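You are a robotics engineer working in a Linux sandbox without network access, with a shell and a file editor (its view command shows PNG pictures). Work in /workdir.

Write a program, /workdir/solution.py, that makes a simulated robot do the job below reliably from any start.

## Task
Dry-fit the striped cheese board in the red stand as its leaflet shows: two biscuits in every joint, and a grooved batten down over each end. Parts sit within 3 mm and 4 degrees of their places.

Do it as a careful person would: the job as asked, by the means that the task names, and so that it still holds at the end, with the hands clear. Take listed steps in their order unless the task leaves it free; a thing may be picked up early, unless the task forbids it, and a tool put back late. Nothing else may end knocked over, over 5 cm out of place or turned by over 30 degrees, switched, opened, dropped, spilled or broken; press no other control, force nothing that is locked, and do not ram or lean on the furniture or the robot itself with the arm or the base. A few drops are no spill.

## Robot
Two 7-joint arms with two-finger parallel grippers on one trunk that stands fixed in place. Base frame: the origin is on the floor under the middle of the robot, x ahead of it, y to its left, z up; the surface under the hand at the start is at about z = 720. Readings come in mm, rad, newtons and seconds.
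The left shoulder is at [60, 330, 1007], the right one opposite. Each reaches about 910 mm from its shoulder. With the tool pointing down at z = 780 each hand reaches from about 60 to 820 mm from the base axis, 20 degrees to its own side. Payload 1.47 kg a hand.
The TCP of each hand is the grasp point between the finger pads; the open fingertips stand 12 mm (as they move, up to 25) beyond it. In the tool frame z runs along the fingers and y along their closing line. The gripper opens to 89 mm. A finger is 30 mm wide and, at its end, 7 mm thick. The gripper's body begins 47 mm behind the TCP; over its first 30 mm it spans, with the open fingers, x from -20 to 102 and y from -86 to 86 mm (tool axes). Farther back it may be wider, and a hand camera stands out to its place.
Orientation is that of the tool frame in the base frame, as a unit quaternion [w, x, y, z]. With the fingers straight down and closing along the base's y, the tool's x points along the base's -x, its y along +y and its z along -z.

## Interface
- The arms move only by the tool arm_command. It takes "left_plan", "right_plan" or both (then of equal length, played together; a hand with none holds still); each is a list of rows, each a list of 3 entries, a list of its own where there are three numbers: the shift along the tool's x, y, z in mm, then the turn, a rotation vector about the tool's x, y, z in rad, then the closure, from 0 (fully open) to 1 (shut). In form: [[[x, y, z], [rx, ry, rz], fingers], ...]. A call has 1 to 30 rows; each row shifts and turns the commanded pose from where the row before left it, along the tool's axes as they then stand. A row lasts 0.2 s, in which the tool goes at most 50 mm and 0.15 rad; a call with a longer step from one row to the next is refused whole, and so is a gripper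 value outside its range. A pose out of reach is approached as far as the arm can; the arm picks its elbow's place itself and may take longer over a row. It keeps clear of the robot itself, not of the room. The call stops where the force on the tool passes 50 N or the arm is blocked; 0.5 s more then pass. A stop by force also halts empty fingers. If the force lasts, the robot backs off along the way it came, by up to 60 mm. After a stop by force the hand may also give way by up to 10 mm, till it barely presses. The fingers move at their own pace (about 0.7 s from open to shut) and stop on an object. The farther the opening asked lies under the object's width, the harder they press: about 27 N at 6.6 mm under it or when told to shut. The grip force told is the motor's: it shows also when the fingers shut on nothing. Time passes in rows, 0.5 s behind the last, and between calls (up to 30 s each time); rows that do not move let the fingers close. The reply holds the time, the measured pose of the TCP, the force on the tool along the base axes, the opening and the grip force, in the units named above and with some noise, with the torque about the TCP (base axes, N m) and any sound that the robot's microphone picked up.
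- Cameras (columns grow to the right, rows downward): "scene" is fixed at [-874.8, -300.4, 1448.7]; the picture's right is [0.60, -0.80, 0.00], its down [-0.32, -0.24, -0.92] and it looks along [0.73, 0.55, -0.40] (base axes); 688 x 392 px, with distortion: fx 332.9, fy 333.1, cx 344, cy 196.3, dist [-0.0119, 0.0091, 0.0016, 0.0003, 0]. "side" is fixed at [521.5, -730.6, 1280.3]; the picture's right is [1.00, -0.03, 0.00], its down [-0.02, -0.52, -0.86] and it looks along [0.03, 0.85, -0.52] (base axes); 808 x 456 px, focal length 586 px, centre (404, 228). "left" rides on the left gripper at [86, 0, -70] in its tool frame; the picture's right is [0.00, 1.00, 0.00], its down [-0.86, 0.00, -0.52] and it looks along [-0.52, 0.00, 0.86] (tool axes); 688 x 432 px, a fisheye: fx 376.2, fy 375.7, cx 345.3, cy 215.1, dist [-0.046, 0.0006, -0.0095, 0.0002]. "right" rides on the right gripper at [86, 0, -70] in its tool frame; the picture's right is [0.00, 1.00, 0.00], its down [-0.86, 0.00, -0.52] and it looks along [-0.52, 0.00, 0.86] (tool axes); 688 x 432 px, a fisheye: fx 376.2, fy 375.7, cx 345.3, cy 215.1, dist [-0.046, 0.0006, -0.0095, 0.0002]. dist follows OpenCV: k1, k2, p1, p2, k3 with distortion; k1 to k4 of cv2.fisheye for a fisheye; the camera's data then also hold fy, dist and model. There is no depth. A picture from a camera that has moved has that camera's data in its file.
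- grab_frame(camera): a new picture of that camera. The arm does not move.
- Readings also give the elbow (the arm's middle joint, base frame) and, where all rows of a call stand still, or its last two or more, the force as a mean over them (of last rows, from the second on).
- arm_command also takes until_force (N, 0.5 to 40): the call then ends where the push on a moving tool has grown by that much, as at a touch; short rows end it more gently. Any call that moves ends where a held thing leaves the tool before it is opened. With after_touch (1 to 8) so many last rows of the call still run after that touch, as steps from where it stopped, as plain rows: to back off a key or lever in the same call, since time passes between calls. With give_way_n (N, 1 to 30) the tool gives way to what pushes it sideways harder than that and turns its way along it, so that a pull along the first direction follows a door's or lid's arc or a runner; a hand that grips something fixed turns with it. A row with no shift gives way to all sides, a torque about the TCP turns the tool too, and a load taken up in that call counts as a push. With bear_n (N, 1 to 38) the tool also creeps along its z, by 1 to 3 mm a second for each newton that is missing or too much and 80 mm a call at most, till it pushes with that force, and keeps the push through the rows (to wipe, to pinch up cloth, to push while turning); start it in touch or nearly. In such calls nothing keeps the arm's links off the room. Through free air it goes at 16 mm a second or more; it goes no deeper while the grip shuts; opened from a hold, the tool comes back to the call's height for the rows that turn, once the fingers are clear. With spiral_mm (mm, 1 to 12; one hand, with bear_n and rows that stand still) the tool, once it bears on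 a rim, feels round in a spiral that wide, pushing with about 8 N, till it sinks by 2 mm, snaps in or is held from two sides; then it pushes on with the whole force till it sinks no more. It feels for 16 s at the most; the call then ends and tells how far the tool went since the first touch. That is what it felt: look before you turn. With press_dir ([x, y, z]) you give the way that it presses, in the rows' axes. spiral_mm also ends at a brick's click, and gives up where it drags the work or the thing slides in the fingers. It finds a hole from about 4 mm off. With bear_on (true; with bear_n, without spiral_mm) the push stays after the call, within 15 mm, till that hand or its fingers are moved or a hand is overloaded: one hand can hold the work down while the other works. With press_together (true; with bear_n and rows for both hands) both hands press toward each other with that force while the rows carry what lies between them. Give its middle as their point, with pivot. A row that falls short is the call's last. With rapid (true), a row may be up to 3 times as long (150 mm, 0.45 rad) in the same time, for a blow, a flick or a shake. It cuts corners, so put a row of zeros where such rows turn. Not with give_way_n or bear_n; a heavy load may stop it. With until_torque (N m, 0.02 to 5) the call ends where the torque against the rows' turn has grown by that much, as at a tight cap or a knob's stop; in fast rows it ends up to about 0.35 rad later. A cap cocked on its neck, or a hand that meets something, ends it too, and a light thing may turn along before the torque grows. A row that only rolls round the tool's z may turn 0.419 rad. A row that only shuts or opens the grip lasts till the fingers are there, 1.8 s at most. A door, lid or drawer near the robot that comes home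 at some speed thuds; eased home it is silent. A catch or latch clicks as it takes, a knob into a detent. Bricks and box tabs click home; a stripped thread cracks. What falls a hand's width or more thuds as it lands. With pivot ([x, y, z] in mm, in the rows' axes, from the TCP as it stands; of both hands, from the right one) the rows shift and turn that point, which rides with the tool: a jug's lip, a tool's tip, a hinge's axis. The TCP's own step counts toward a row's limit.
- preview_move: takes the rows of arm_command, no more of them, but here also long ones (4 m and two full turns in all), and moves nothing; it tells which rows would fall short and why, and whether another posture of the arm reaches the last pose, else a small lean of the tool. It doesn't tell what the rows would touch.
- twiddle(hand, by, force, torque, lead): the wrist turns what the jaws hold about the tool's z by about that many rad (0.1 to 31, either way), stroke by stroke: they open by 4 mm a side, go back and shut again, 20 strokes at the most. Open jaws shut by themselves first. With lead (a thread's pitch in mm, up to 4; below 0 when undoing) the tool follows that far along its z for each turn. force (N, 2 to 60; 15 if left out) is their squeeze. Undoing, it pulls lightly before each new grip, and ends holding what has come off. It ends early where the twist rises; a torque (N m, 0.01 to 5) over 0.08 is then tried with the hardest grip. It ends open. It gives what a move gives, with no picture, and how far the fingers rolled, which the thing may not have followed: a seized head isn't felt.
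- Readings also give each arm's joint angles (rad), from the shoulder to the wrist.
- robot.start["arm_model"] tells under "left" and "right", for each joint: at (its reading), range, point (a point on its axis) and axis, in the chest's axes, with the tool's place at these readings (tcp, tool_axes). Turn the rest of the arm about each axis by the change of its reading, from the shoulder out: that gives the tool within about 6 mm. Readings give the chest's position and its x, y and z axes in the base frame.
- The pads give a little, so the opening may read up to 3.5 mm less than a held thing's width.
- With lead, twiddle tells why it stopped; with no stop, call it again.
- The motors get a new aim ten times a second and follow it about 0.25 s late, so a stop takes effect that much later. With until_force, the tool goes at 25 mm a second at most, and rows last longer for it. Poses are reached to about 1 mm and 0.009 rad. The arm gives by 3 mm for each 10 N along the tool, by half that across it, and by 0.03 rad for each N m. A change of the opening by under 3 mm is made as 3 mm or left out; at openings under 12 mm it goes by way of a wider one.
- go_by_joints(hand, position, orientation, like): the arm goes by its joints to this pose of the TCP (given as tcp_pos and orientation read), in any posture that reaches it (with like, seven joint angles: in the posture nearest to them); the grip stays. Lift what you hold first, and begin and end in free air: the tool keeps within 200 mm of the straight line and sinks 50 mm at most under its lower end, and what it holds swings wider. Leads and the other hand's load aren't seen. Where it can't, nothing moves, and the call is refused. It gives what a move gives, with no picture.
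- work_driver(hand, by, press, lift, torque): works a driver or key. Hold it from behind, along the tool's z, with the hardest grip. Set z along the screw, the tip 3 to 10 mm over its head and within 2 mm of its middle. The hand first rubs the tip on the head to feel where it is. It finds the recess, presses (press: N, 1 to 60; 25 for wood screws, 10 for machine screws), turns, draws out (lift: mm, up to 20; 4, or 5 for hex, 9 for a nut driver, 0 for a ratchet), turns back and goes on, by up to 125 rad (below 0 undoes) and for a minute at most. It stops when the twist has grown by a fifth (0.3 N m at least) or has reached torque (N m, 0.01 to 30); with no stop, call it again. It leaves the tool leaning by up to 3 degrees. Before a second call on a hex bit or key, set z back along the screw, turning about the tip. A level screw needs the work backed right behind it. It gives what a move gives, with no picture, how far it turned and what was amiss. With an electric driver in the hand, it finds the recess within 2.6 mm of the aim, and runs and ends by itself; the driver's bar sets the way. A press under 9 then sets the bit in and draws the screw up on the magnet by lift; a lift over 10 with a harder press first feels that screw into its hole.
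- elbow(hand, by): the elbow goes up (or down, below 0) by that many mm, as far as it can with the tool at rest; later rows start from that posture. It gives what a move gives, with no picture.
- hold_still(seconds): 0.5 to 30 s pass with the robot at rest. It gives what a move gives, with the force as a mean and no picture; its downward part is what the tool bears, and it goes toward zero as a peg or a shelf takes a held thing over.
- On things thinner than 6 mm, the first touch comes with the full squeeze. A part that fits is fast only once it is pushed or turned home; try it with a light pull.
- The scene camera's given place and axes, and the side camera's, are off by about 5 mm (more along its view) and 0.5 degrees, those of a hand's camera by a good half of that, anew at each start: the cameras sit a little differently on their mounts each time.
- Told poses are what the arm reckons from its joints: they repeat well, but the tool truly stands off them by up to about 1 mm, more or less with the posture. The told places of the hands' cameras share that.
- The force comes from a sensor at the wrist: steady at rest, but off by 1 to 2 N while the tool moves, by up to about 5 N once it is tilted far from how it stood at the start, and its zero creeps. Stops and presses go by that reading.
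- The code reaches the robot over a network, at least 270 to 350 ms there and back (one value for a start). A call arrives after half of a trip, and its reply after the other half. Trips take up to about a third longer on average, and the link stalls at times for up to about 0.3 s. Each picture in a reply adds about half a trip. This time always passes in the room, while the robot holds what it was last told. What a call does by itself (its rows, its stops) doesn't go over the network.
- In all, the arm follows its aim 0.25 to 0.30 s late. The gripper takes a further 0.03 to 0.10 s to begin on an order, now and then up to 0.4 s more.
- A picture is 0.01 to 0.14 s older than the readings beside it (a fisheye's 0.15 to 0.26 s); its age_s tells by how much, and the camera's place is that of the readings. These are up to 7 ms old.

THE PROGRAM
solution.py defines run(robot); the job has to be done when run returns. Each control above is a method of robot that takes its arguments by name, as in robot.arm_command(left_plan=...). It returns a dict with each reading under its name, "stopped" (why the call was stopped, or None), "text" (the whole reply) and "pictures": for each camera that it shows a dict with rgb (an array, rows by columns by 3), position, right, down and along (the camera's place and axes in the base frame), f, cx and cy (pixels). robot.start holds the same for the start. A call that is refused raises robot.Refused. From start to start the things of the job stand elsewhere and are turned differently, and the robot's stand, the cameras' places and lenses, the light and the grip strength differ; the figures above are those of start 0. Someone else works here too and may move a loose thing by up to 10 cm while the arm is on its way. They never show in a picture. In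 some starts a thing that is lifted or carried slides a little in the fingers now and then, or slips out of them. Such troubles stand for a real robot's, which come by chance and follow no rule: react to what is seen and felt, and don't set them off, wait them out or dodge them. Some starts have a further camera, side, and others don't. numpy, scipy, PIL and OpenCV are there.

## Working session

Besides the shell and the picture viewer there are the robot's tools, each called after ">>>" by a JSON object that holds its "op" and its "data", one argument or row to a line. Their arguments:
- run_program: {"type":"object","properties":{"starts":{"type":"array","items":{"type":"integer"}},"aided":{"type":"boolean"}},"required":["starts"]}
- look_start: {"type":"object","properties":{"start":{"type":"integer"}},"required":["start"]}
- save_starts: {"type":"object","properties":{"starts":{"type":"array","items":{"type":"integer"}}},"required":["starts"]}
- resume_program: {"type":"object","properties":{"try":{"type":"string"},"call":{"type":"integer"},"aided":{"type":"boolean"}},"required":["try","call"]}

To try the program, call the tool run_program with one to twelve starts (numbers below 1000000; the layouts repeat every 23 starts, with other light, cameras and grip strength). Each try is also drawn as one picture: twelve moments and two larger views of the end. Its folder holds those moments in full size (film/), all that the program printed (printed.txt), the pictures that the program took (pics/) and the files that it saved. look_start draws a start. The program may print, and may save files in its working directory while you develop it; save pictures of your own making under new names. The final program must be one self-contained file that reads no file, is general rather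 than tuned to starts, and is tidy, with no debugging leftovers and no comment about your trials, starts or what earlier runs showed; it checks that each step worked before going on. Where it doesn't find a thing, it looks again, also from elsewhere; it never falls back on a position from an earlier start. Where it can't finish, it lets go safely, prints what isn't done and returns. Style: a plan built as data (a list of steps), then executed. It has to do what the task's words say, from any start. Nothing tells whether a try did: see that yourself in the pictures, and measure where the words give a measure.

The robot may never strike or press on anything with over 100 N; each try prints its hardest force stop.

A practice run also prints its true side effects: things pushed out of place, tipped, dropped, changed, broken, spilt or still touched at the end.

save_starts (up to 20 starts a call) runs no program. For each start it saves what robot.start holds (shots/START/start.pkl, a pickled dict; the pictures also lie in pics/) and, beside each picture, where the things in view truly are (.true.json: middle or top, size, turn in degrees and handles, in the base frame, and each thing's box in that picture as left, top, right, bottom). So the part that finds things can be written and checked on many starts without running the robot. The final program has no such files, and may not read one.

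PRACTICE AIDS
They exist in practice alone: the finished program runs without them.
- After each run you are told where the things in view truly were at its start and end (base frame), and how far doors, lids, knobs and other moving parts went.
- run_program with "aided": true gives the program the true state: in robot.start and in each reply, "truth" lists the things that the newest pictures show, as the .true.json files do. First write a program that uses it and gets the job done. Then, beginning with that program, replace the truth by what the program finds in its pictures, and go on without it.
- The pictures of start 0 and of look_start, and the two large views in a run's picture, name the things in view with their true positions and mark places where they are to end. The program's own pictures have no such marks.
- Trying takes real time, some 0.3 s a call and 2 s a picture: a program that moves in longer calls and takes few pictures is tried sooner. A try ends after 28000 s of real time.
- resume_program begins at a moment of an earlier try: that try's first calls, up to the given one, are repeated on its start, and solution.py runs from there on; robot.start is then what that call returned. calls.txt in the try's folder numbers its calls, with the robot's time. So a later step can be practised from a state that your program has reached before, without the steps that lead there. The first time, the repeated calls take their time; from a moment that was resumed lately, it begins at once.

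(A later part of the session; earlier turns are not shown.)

```bash
cd /workdir && cat dev/all.sh && cat dev/fake.py && cat dev/t28.py && cat dev/xbase.py
```

```text
cd /workdir; (python3 dev/fake.py 0 1 2 3 4 5 6 7 8 9 10 11 > /tmp/a.txt 2>&1 &  python3 dev/fake.py 12 13 14 15 16 17 18 19 20 21 22 > /tmp/b.txt 2>&1; wait); cat /tmp/a.txt /tmp/b.txt | cut -c1-500
# kinematic stand-in robot: tests planning and motion without pictures
__name__='x'
exec(open('/workdir/dev/t11.py').read())
from kin import Kin
class Fake:
    class Refused(Exception): pass
    def __init__(s,n):
        s.start=pickle.load(open(f'/workdir/shots/{n}/start.pkl','rb')); st=s.start
        s.K={h:Kin(st['arm_model'][h],np.array(st['chest position'])) for h in('left','right')}
        s.q={h:np.array(st[h+'_joint angles']) for h in s.K}; s.w={h:88.8 for h in s.K}; s.width={h:0 for h in s.K}
        s.aim={h:Pose(*s.K[h].fk(s.q[h])[:2]) for h in s.K}; s.t=0; s.events=[]; s.step=''
        s.start=dict(st,**s.reply())
    def reply(s):
        d={'stopped':None}
        for h in s.K:
            p,R=s.K[h].fk(s.q[h])[:2]; x,y,z,w=Rotation.from_matrix(R).as_quat()
            d.update({h+'_tcp_pos':p,h+'_orientation':[w,x,y,z],h+'_ft_force':[0,0,0],h+'_gripper_width':s.w[h],h+'_joint angles':s.q[h]})
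        return d
    def arm_command(s,**k):
        for h in s.K:
            worst=0
            for sh,rv,c in k.get(h+'_plan',[]):
                assert np.linalg.norm(sh)<=50 and np.linalg.norm(rv)<=.15
                s.t+=.2; s.w[h]=max((1-c)*89,s.width[h])
                for _ in range(2):
                    s.aim[h]=s.aim[h]*Pose(np.array(sh)/2,turn(np.array(rv)/2)) if _==0 else end
                    if _==0: end=(s.aim[h]*Pose(np.array(sh)/2,turn(np.array(rv)/2)).inverse())*Pose(sh,turn(rv))
                    s.q[h],e=s.K[h].ik(s.aim[h].p,s.aim[h].R,s.q[h],25)
                worst=max(worst,e)
            if worst>3: s.events.append(f'SHORT {h[0]} {worst:.0f} [{s.step}] {s.q[h].round(1)}')
        s.t+=.9
        return s.reply()
    def elbow(s,hand,by):
        a=(s.q[hand][0]-s.q[hand][2])/2; p,R=s.K[hand].fk(s.q[hand])[:2]
        if s.q[hand][5]>0: s.q[hand],_=s.K[hand].ik(p,R,REST_POSTURE+[a,0,-a,0,0,0,0])
        return s.reply()
    def go_by_joints(s,hand,position,orientation,like):
        R=q2R(orientation); q,e=s.K[hand].ik(np.array(position),R,like)
        P=np.array([s.K[hand].fk(x)[0] for x in np.linspace(s.q[hand],q,20)]); line=np.linspace(P[0],P[-1],60)
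        sink=min(P[0,2],P[-1,2])-P[:,2].min(); off=np.linalg.norm(P[:,None]-line,axis=2).min(1).max()
        if sink>45 or off>180: s.events.append(f'REFUSED {sink:.0f} {off:.0f} {s.q[hand].round(1)}'); raise s.Refused()
        s.q[hand]=q; s.aim[hand]=Pose(position,R); s.t+=4
        s.events.append(f'J{hand[0]}{like[0]:.1f}')
        return s.reply()
class DV:
    def behind(s,b): return s
    def uncovered(s): return s
edge_strength=lambda *a:0
Hand.view=lambda s,*a:DV()
def locate(views,shape,guess,*a,**k): return guess,1.0
Job.sight=lambda s,view,part:(part.pose,1.0)
_shut=Hand.shut
def shut(h,part,width): h.robot.width[h.side]=width; _shut(h,part,width); h.robot.width[h.side]=width
Hand.shut=shut
_open=Hand.open
def opn(h,*a,**k): h.robot.width[h.side]=0; _open(h,*a,**k)
Hand.open=opn
def survey(j):
    for hand in j.hands:
        j.use(hand); hand.open(FULL_OPENING)
        for *p,le in SURVEY_ROUNDS[0][hand.side]: hand.travel(Pose(p,orientation(0,0,math.radians(le))),j.obstacles())
    m=mk(LAY); j.stand,j.rack,j.holder,j.loose,j.bare=m.stand,m.rack,m.holder,m.loose,m.bare
    for p in j.loose:
        if p.kind is GROOVED_BATTEN: p.pose=Pose.level([round(p.pose.p[0],-1),round(p.pose.p[1],-1),811],np.pi/2)
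Job.survey=survey
_fit=Job.fit
def fit(j,step): j.hands[0].robot.step=step.name; return _fit(j,step)
Job.fit=fit
_aside=Job.set_aside
def aside(j,part,step):
    r=_aside(j,part,step); j.hands[0].robot.events.append('P'+part.kind.name[:3]+(str(r.pose.p[:2].round())+'%d'%np.degrees(r.pose.yaw) if r else '-none')); return r
Job.set_aside=aside
if os.environ.get('PATCH'): exec(os.environ['PATCH'])
for LAY in map(int,sys.argv[1:]):
    r=Fake((LAY+int(os.environ.get('SHIFT',0)))%23); t=time.time(); run(r); print(LAY,'t %d cpu %d'%(r.t,time.time()-t),' '.join(r.events),flush=True)
__name__='x'
exec(open('/workdir/dev/fits.py').read())
def views_of(run,calls_):
    d='/workdir/runs/'+run; fs=runpics(d)
    calls=[int(l.split()[0]) for l in open(d+'/calls.txt') if 'grab_frame' in l]
    M={s:calibrate_mount([loadpic(f) for f in sel])[0] for s,sel in(('left',fs[:2]),('right',fs[2:4]))}
    V=[]
    for n in calls_:
        f=fs[calls.index(n)]; p=loadpic(f); tool=told(p)*NOMINAL_MOUNT.inverse()
        v=mkview(p,tool,M['left' if 'left' in f else 'right'],88.8); v.bench=PlanView(v).bench; V.append(v)
    return V
steps=leaflet_steps()
for run,calls,y0,n,shape,extra in (('016_start33',[297,299,303,305,307,309,312,314],0,14,BATTEN_SHAPE,[]),('016_start29',[476,478,482,484,486,488,491,493],0,11,BISCUIT_SHAPE,[Part(TOP_STAVE,Pose.level([685,313,737],0.05)).box,*[Part(GROOVED_BATTEN,Pose.level([x,-310,811],1.57)).box for x in (730,800)]])):
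    V=views_of(run,calls); st=Pose.level([725,y0,730],math.pi/2)
    wooden=[s.part.carried(st).box for s in steps[:n]]+extra+[Box(Pose([765,y0-310,733]),HOLDER/2)]
    bare=Survey(views_of(run,[4,6,9,11])).bare; area=cv2.morphologyEx(bare.astype(np.uint8),cv2.MORPH_CLOSE,np.ones((41,41),np.uint8))>0
    for VV in (V[:4],V):
        t=time.time(); W=StrayWood(VV,wooden); L=W.lumps(area); print([(len(l),l.mean(0).round().tolist()) for l in L],time.time()-t)
        p,q=W.find(shape,area); print(run,q,p and (p.p,p.R.round(2).tolist()),time.time()-t)
import numpy as np, pickle
from scipy.spatial.transform import Rotation as Rot
np.set_printoptions(precision=2,suppress=True,linewidth=150)
def tool(close_yaw,lean,pitch=0):
    c=np.radians(close_yaw); y=np.array([np.cos(c),np.sin(c),0]); z=np.array([0,0,-1.]); x=np.cross(y,z)
    R=np.array([x,y,z]).T
    return R@Rot.from_rotvec([np.radians(pitch),0,0]).as_matrix()@Rot.from_rotvec([0,np.radians(lean),0]).as_matrix()
def q2R(q): return Rot.from_quat([q[1],q[2],q[3],q[0]]).as_matrix()
def R2q(R):
    x,y,z,w=Rot.from_matrix(R).as_quat(); return [float(w),float(x),float(y),float(z)]
class H:
    def __init__(s,robot,side):
        s.r=robot; s.side=side; s.g=0.0; s.read(robot.start); s.cp,s.cR=s.p.copy(),s.R.copy()
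    def read(s,d):
        s.d=d; s.p=np.array(d[s.side+'_tcp_pos']); s.R=q2R(d[s.side+'_orientation']); s.f=np.array(d[s.side+'_ft_force']); s.q=np.array(d[s.side+'_joint angles']); s.w=d[s.side+'_gripper_width']
    def show(s,tag=''):
        print(tag,s.side,'t',s.d['time_s'],'p',s.p,'err',s.p-s.cp,'rot mrad',1000*Rot.from_matrix(s.R@s.cR.T).as_rotvec(),'f',s.f,'w',s.w,'q',s.q,'stop',s.d['stopped'],'pics',list(s.d.get('pictures',{})))
    def rows(s,p,R,step=45,n=None):
        rv=Rot.from_matrix(s.cR.T@R).as_rotvec(); d=np.array(p)-s.cp
        n=n or int(max(1,np.ceil(np.linalg.norm(d)/step),np.ceil(np.linalg.norm(rv)/0.14)))
        out=[];Q=s.cR
        for i in range(n):
            out.append([[float(v) for v in Q.T@d/n],[float(v) for v in rv/n],s.g]); Q=Q@Rot.from_rotvec(rv/n).as_matrix()
        s.cp=np.array(p,float); s.cR=R
        return out
    def send(s,rows,**k):
        for i in range(0,len(rows),30):
            s.read(s.r.arm_command(**{s.side+'_plan':rows[i:i+30]},**k))
        return s.d
    def go(s,p,R=None,step=45,n=None,**k):
        return s.send(s.rows(p,s.cR if R is None else R,step,n),**k)
    def grip(s,g):
        s.g=g; return s.send([[[0,0,0],[0,0,0],g]])
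    def joints(s,p,R,like=None):
        k={} if like is None else {'like':[float(v) for v in like]}
        s.read(s.r.go_by_joints(hand=s.side,position=[float(v) for v in p],orientation=R2q(R),**k)); s.cp=np.array(p,float); s.cR=R
    def pic(s): return s.r.grab_frame(camera=s.side)
```

```bash
cd /workdir && cat dev/t11.py | head -40; cat dev/env.py; time bash dev/all.sh
```

```text
# offline plan simulation
exec(open('/workdir/dev/env.py').read())
KINDS={k.name:k for k in(BOTTOM_STAVE,TOP_STAVE,MAPLE_STAVE,CHERRY_STAVE,OVAL_BISCUIT,GROOVED_BATTEN)}
class FR:
    start=pickle.load(open('/workdir/shots/0/start.pkl','rb'))
def desc(h):
    st=stance_of(h.tool(),0); g=h.grip
    return '%s az%d pi%d le%d t%d s%d'%(g.hand.side[0],*np.degrees(st[3:]).round(),h.tilt,max(g.hand.stretch(h.tool()),g.hand.stretch(h.tool(h.lift))))
def mk(s):
    d=pickle.load(open(f'/workdir/dev/lay{s}.pkl','rb')); j=Job(FR)
    j.stand=Pose(*d['stand']); j.rack=Box(Pose(*d['rack']),RACK/2)
    j.loose=[Part(KINDS[n],Pose(p,R),f) for n,p,R,f in d['parts']]
    j.holder=holder_of([p for p in j.loose if p.kind is GROOVED_BATTEN])
    j.bare=d['bare'].copy()
    for p in j.loose:
        if p.free: j.bare|=p.box.distance(PlanView.grid(p.pose.p[2]))<30
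    return j
def sim(s,verbose):
    j=mk(s); out=[]
    def aside(part,step):
        t=time.time(); grips=fitting_grips(j.hands,part.kind)+carrying_grips(j.hands,part)
        T=plan_setting_aside(taking_holds(grips,part),step.part.carried(j.stand),j.spots(part.kind),j.hands,j.obstacles(part),j.obstacles_at(step,part))
        if T is None: print('  CANNOT park',part.kind.name,part.pose.p); return
        print('  park',part.kind.name,part.pose.p[:2].round(),'->',T.put.part.pose.p[:2],round(np.degrees(T.put.part.pose.yaw)),'|',desc(T.take),'|',desc(T.put),'c%.1f %.1fs'%(T.cost,time.time()-t))
        j.loose.remove(part); j.loose.append(T.put.part); return T.put.part
    print('layout',s,j.stand.p[:2].round())
    for part,step in j.stave_steps()[1:]:
        if not plan_fitting(j.hands,part,step.part.carried(j.stand),j.obstacles_at(step,part)): aside(part,step)
    for step in j.steps:
        t=time.time(); k=step.part.kind; place=step.part.carried(j.stand)
        parts=sorted([p for p in j.loose if p.kind is k],key=lambda p:p.pose.p[0]*(1 if k is GROOVED_BATTEN else -1)); T=None
        for n,part in enumerate(parts):
            T=plan_fitting(j.hands,part,place,j.obstacles(part))
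            if T: break
        if not T:
            part=aside(parts[0],step); T=part and plan_fitting(j.hands,part,place,j.obstacles(part))
        if not T: print('  FAIL',step.name); part=part or parts[0]
        elif verbose or T.cost>6 or n: print('  ',step.name[:16],n,part.pose.p[:2].round(),desc(T.take),'|',desc(T.put),'al %d c%.1f %.1fs'%(T.take.grip.tool.to_base([0,0,24.5])[0],T.cost,time.time()-t))
        j.loose.remove(part); j.fitted[step.name]=step.part
if __name__=='__main__':
import sys,glob,pickle,json,os,time; sys.path.insert(0,'/workdir/dev')
from lib import *
np.set_printoptions(precision=2,suppress=True,linewidth=170)
exec(compile(''.join(open(f).read() for f in sorted(glob.glob('/workdir/src/*.py'))),'sol','exec'))
def q2R(q): return Rotation.from_quat([q[1],q[2],q[3],q[0]]).as_matrix()
def runpics(d): return [f for f in sorted(glob.glob(d+'/pics/*.png')) if not os.path.basename(f).startswith('000')]
def base(view,s=2):
    im=view.rgb.copy(); im[...,2]+=40*np.isfinite(view.clear)
    return cv2.resize(np.clip(im,0,255).astype(np.uint8),None,fx=s,fy=s,interpolation=cv2.INTER_CUBIC)
def draw(view,pose,shape,im=None,s=2,c=(0,255,0),floor=722):
    if im is None: im=base(view,s)
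    pieces=shape.edges(view,pose,floor)
    a=view.project(pose.to_base(pieces[:,0]-.6*pieces[:,1])); b=view.project(pose.to_base(pieces[:,0]+.6*pieces[:,1]))
    for i in range(len(a)):
        cv2.line(im,tuple((((a[i]+.5)*s-.5)*16).astype(int)),tuple((((b[i]+.5)*s-.5)*16).astype(int)),c,1,cv2.LINE_AA,4)
    return im
def truth(s):
    seen={}
    for f in glob.glob(f'/workdir/shots/{s}/pics/*.true.json'):
        for t in json.load(open(f))['things']: seen[(t['name'],tuple(t['centre']))]=t
    return list(seen.values())
def told(p): return Pose(p['position'],Rotation.from_matrix(np.array([p['right'],p['down'],p['along']]).T).as_matrix())
def mkview(pic,tool,mount,w):
    v=View(pic,tool*mount); v.tool=tool
    return v.behind([b.grown(0.7).carried(tool) for b in finger_boxes(w)])
def logviews(d,n=None):
    y0,log,tr=pickle.load(open('/workdir/runs/'+d+'/log.pkl','rb')); fs=runpics('/workdir/runs/'+d)
    R=[(s,loadpic(f),Pose(rd[s+'_tcp_pos'],q2R(rd[s+'_orientation']))) for f,(s,rd,_) in list(zip(fs,log))[:n]]
    M={h:calibrate_mount([p for s,p,_ in R if s==h][:2])[0] for h in('left','right')}
    return [mkview(p,t,M[s],88.8) for s,p,t in R]
def show(tag,pose,ref,q):
    d=ref.inverse()*pose; print(tag,'d',d.p,'mrad',(1000*Rotation.from_matrix(d.R).as_rotvec()).round(0),'q %.2f'%q)
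The board is dry-fitted.
0 t 487 cpu 7 Jr-0.1 Pbat[570.   0.]-119 Jl-0.1
The board is dry-fitted.
1 t 471 cpu 7 Jr-0.1 Jl-0.1 Jl-0.1 Jr-0.1 Pbat[570.   0.]-119
The board is dry-fitted.
2 t 497 cpu 7 Jl-0.1 Jr-0.1 Jr-0.1 Jl-0.1 Jl-0.1 Pbat[570.  40.]59
The board is dry-fitted.
3 t 495 cpu 7 Jr-0.1 Jr-0.1 Jr-0.1 Jl-0.1 Jr-0.1 Jr-0.1 Pbat[570.  20.]-119
The board is dry-fitted.
4 t 486 cpu 6 Jr-0.1 Jr-0.1 Pbat[570.  40.]59 Jl-0.1 Jr-0.1
The board is dry-fitted.
5 t 476 cpu 6 Jl0.7 Jr-0.1 Pbat[570.  -0.]-119
The board is dry-fitted.
6 t 489 cpu 6 Jr-0.1 Jl-0.1 Jr-0.1 Pbat[570.   0.]-119
The board is dry-fitted.
7 t 479 cpu 6 Jr-0.1 Jl-0.1 Pbat[570.  40.]59
The board is dry-fitted.
8 t 492 cpu 6 Jr-0.1 Jl-0.1 Jr-0.1 Pbat[570. -50.]-119
The board is dry-fitted.
9 t 466 cpu 6 Jr-0.1 Pbat[570.  -0.]-119
The board is dry-fitted.
10 t 507 cpu 7 Pche[600. -30.]60 Jr-0.1 Jr-0.1 Jr-0.1 Jl-0.1 Pbat[570.  -0.]-119
The board is dry-fitted.
11 t 469 cpu 6 Jr-0.1 Jr-0.1 Jr-0.1 Jr-0.1 Jr-0.1 Pbat[570.  -0.]-119
The board is dry-fitted.
12 t 485 cpu 7 Jl-0.1 Jr-0.1 Pbat[570.   0.]-119
The board is dry-fitted.
13 t 480 cpu 7 Jr-0.1 Jr-0.1 Pbat[570.  -0.]-119
The board is dry-fitted.
14 t 491 cpu 7 Jr-0.1 Jl-0.1 Pbat[570.  -0.]-119
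The board is dry-fitted.
15 t 468 cpu 7 Pche[530. 210.]90 Pbat[570.  30.]59
The board is dry-fitted.
16 t 478 cpu 6 Jr-0.1 Pbat[570.  40.]59 Jl-0.1
The board is dry-fitted.
17 t 473 cpu 6 Jr-0.1 Pbat[570.  10.]-119
The board is dry-fitted.
18 t 475 cpu 6 Jr-0.1 Pbat[570.  -0.]-119
The board is dry-fitted.
19 t 541 cpu 8 Jl-0.1 Jr-0.1 Jr-0.1 Jl-0.1 Jl-0.1 Pbat[610. -80.]89 Jr-0.1 Pbat[640.   0.]29 Jl-0.1
The board is dry-fitted.
20 t 482 cpu 6 Jr-0.1 Jl-0.1 Jl-0.1 Pbat[570.  10.]-119
The board is dry-fitted.
21 t 497 cpu 7 Pche[610.  30.]60 Jl-0.1 Jr-0.1 Pbat[570.  -0.]-119
The board is dry-fitted.
22 t 466 cpu 7 Jr-0.1 Pbat[570.   0.]-119
real	1m23.972s
user	2m40.659s
sys	0m1.796s
```

```bash
cd /workdir && cp -r src dev/src_v5 && grep -n "left the\|MISHAP" runs/01[3-6]_start*/log.txt | cut -c1-170 | head -40; cat dev/fits.py | head -50; ls runs | tail -30
```

```text
runs/013_start11/log.txt:69:  62  135.4    MISHAP in shut the right hand did not get the maple stave (opening 0.0)
runs/013_start2/log.txt:188: 162  299.5    ! arm_command {} stopped in row 3 (left hand): the held thing left the tool; the comman []
runs/013_start2/log.txt:189: 162  299.5    MISHAP in play the maple stave has left the left hand
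runs/013_start6/log.txt:90:  86  178.2    ! arm_command {} stopped in row 3 (right hand): the held thing left the tool; the comma []
runs/013_start6/log.txt:91:  86  178.2    MISHAP in play the biscuit has left the right hand
runs/013_start8/log.txt:32:  36   81.0    ! arm_command {} stopped in row 7 (right hand): the held thing left the tool; the comma []
runs/013_start8/log.txt:33:  36   81.0    MISHAP in play the biscuit has left the right hand
runs/015_start23/log.txt:428: 375  696.8    MISHAP in fit the batten does not go in
runs/015_start28/log.txt:70:  67  138.4    MISHAP in fit the maple stave is not where it was seen
runs/015_start28/log.txt:80:  82  168.9    MISHAP in fit the maple stave is not where it was seen
runs/015_start33/log.txt:338: 298  559.4    MISHAP in fit the batten does not go in
runs/015_start33/log.txt:341: 300  564.3    MISHAP in travel the right hand did not arrive (out of reach)
runs/015_start33/log.txt:344: 302  570.8    MISHAP in travel the right hand did not arrive (out of reach)
runs/015_start33/log.txt:347: 304  577.1    MISHAP in travel the right hand did not arrive (out of reach)
runs/015_start33/log.txt:350: 306  583.6    MISHAP in travel the right hand did not arrive (out of reach)
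runs/015_start38/log.txt:362: 313  584.5    MISHAP in see_fitted the board is not to be seen clearly
runs/015_start38/log.txt:374: 334  623.0    MISHAP in fit no batten is to be seen
runs/015_start38/log.txt:386: 353  661.3    MISHAP in fit no batten is to be seen
runs/015_start38/log.txt:398: 372  698.8    MISHAP in fit no batten is to be seen
runs/015_start38/log.txt:410: 391  736.1    MISHAP in fit no batten is to be seen
runs/015_start41/log.txt:381: 348  657.5    MISHAP in fit the batten does not go in
runs/015_start41/log.txt:468: 431  816.5    MISHAP in see_fitted the board is not to be seen clearly
runs/015_start41/log.txt:480: 451  853.9    MISHAP in fit no batten is to be seen
runs/015_start41/log.txt:492: 470  890.6    MISHAP in fit no batten is to be seen
runs/015_start41/log.txt:504: 489  927.4    MISHAP in fit no batten is to be seen
runs/015_start42/log.txt:58:  57  116.4    MISHAP in take_aim the board is not to be seen clearly
runs/015_start42/log.txt:82:  85  177.6    MISHAP in take_aim the board is not to be seen clearly
runs/015_start42/log.txt:106: 113  239.1    MISHAP in take_aim the board is not to be seen clearly
runs/015_start42/log.txt:130: 141  299.7    MISHAP in take_aim the board is not to be seen clearly
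runs/015_start42/log.txt:155: 172  366.9    MISHAP in take_aim the board is not to be seen clearly
runs/015_start46/log.txt:346: 312  592.5    MISHAP in see_fitted the board is not to be seen clearly
runs/015_start46/log.txt:358: 333  630.2    MISHAP in fit no batten is to be seen
runs/015_start46/log.txt:370: 352  668.2    MISHAP in fit no batten is to be seen
runs/015_start46/log.txt:382: 371  705.3    MISHAP in fit no batten is to be seen
runs/015_start46/log.txt:394: 390  743.8    MISHAP in fit no batten is to be seen
runs/015_start49/log.txt:357: 307  581.0    MISHAP in see_fitted the board is not to be seen clearly
runs/015_start49/log.txt:369: 328  617.9    MISHAP in fit no batten is to be seen
runs/015_start49/log.txt:381: 347  654.5    MISHAP in fit no batten is to be seen
runs/015_start49/log.txt:393: 366  691.6    MISHAP in fit no batten is to be seen
runs/015_start49/log.txt:405: 385  728.4    MISHAP in fit no batten is to be seen
# dev/fits.py RUN i j ... : overlays of logged fits ; importable helpers
exec(open('/workdir/dev/env.py').read())
SH={'stand':STAND_SHAPE,'stave':STAVE_SHAPE,'biscuit':BISCUIT_SHAPE,'batten':BATTEN_SHAPE}
def loadfits(run):
    d=glob.glob(f'/workdir/runs/{run}')[0]; F=pickle.load(open(d+'/fits.pkl','rb')); fs=runpics(d)
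    calls=[int(l.split()[0]) for l in open(d+'/calls.txt') if 'grab_frame' in l]
    for f in F:
        f['file']=fs[calls.index(f['n'])] if f['n'] in calls else None
    return F
def fview(f):
    v=View(loadpic(f['file']),Pose(*f['cam'])); 
    if 'clear' in f: c=cv2.imdecode(f['clear'],0).astype(np.float32); v.clear=np.where(c==255,np.inf,2*c).astype(np.float32)
    else: v.clear=np.where(np.unpackbits(f['hidden']).reshape(v.clear.shape),80,np.inf).astype(np.float32)
    return v
def crop(im,v,p,s,w=600,h=700):
    u=v.project(p)*s; x=int(np.clip(u[0]-w/2,0,im.shape[1]-w)); y=int(np.clip(u[1]-h/2,0,max(0,im.shape[0]-h))); return im[y:y+h,x:x+w]
def overlay(F,n,s=2,w=500,h=860):
    im=None
    for f in F:
        if f['n']==n:
            v=fview(f); im=draw(v,Pose(*f['pose']),SH[f['shape']],im,s=s,floor=f['floor']); p=f['pose'][0]
    im=crop(im,v,p,s,w,h).copy(); cv2.putText(im,str(n),(5,20),0,.7,(255,255,0),2); return im
if __name__=='__main__':
    F=loadfits(sys.argv[1]); s=int(os.environ.get('S',2))
    save(hst([overlay(F,int(n),s,int(os.environ.get('W',450)),int(os.environ.get('H',860))) for n in sys.argv[2:]]),'a')
013_start6
013_start7
013_start8
013_start9
014_start0
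015_start23
015_start26
015_start28
015_start33
015_start36
015_start38
015_start40
015_start41
015_start42
015_start43
015_start46
015_start49
016_start12
016_start16
016_start22
016_start24
016_start25
016_start27
016_start29
016_start30
016_start33
016_start41
016_start42
016_start49
017_start29
```

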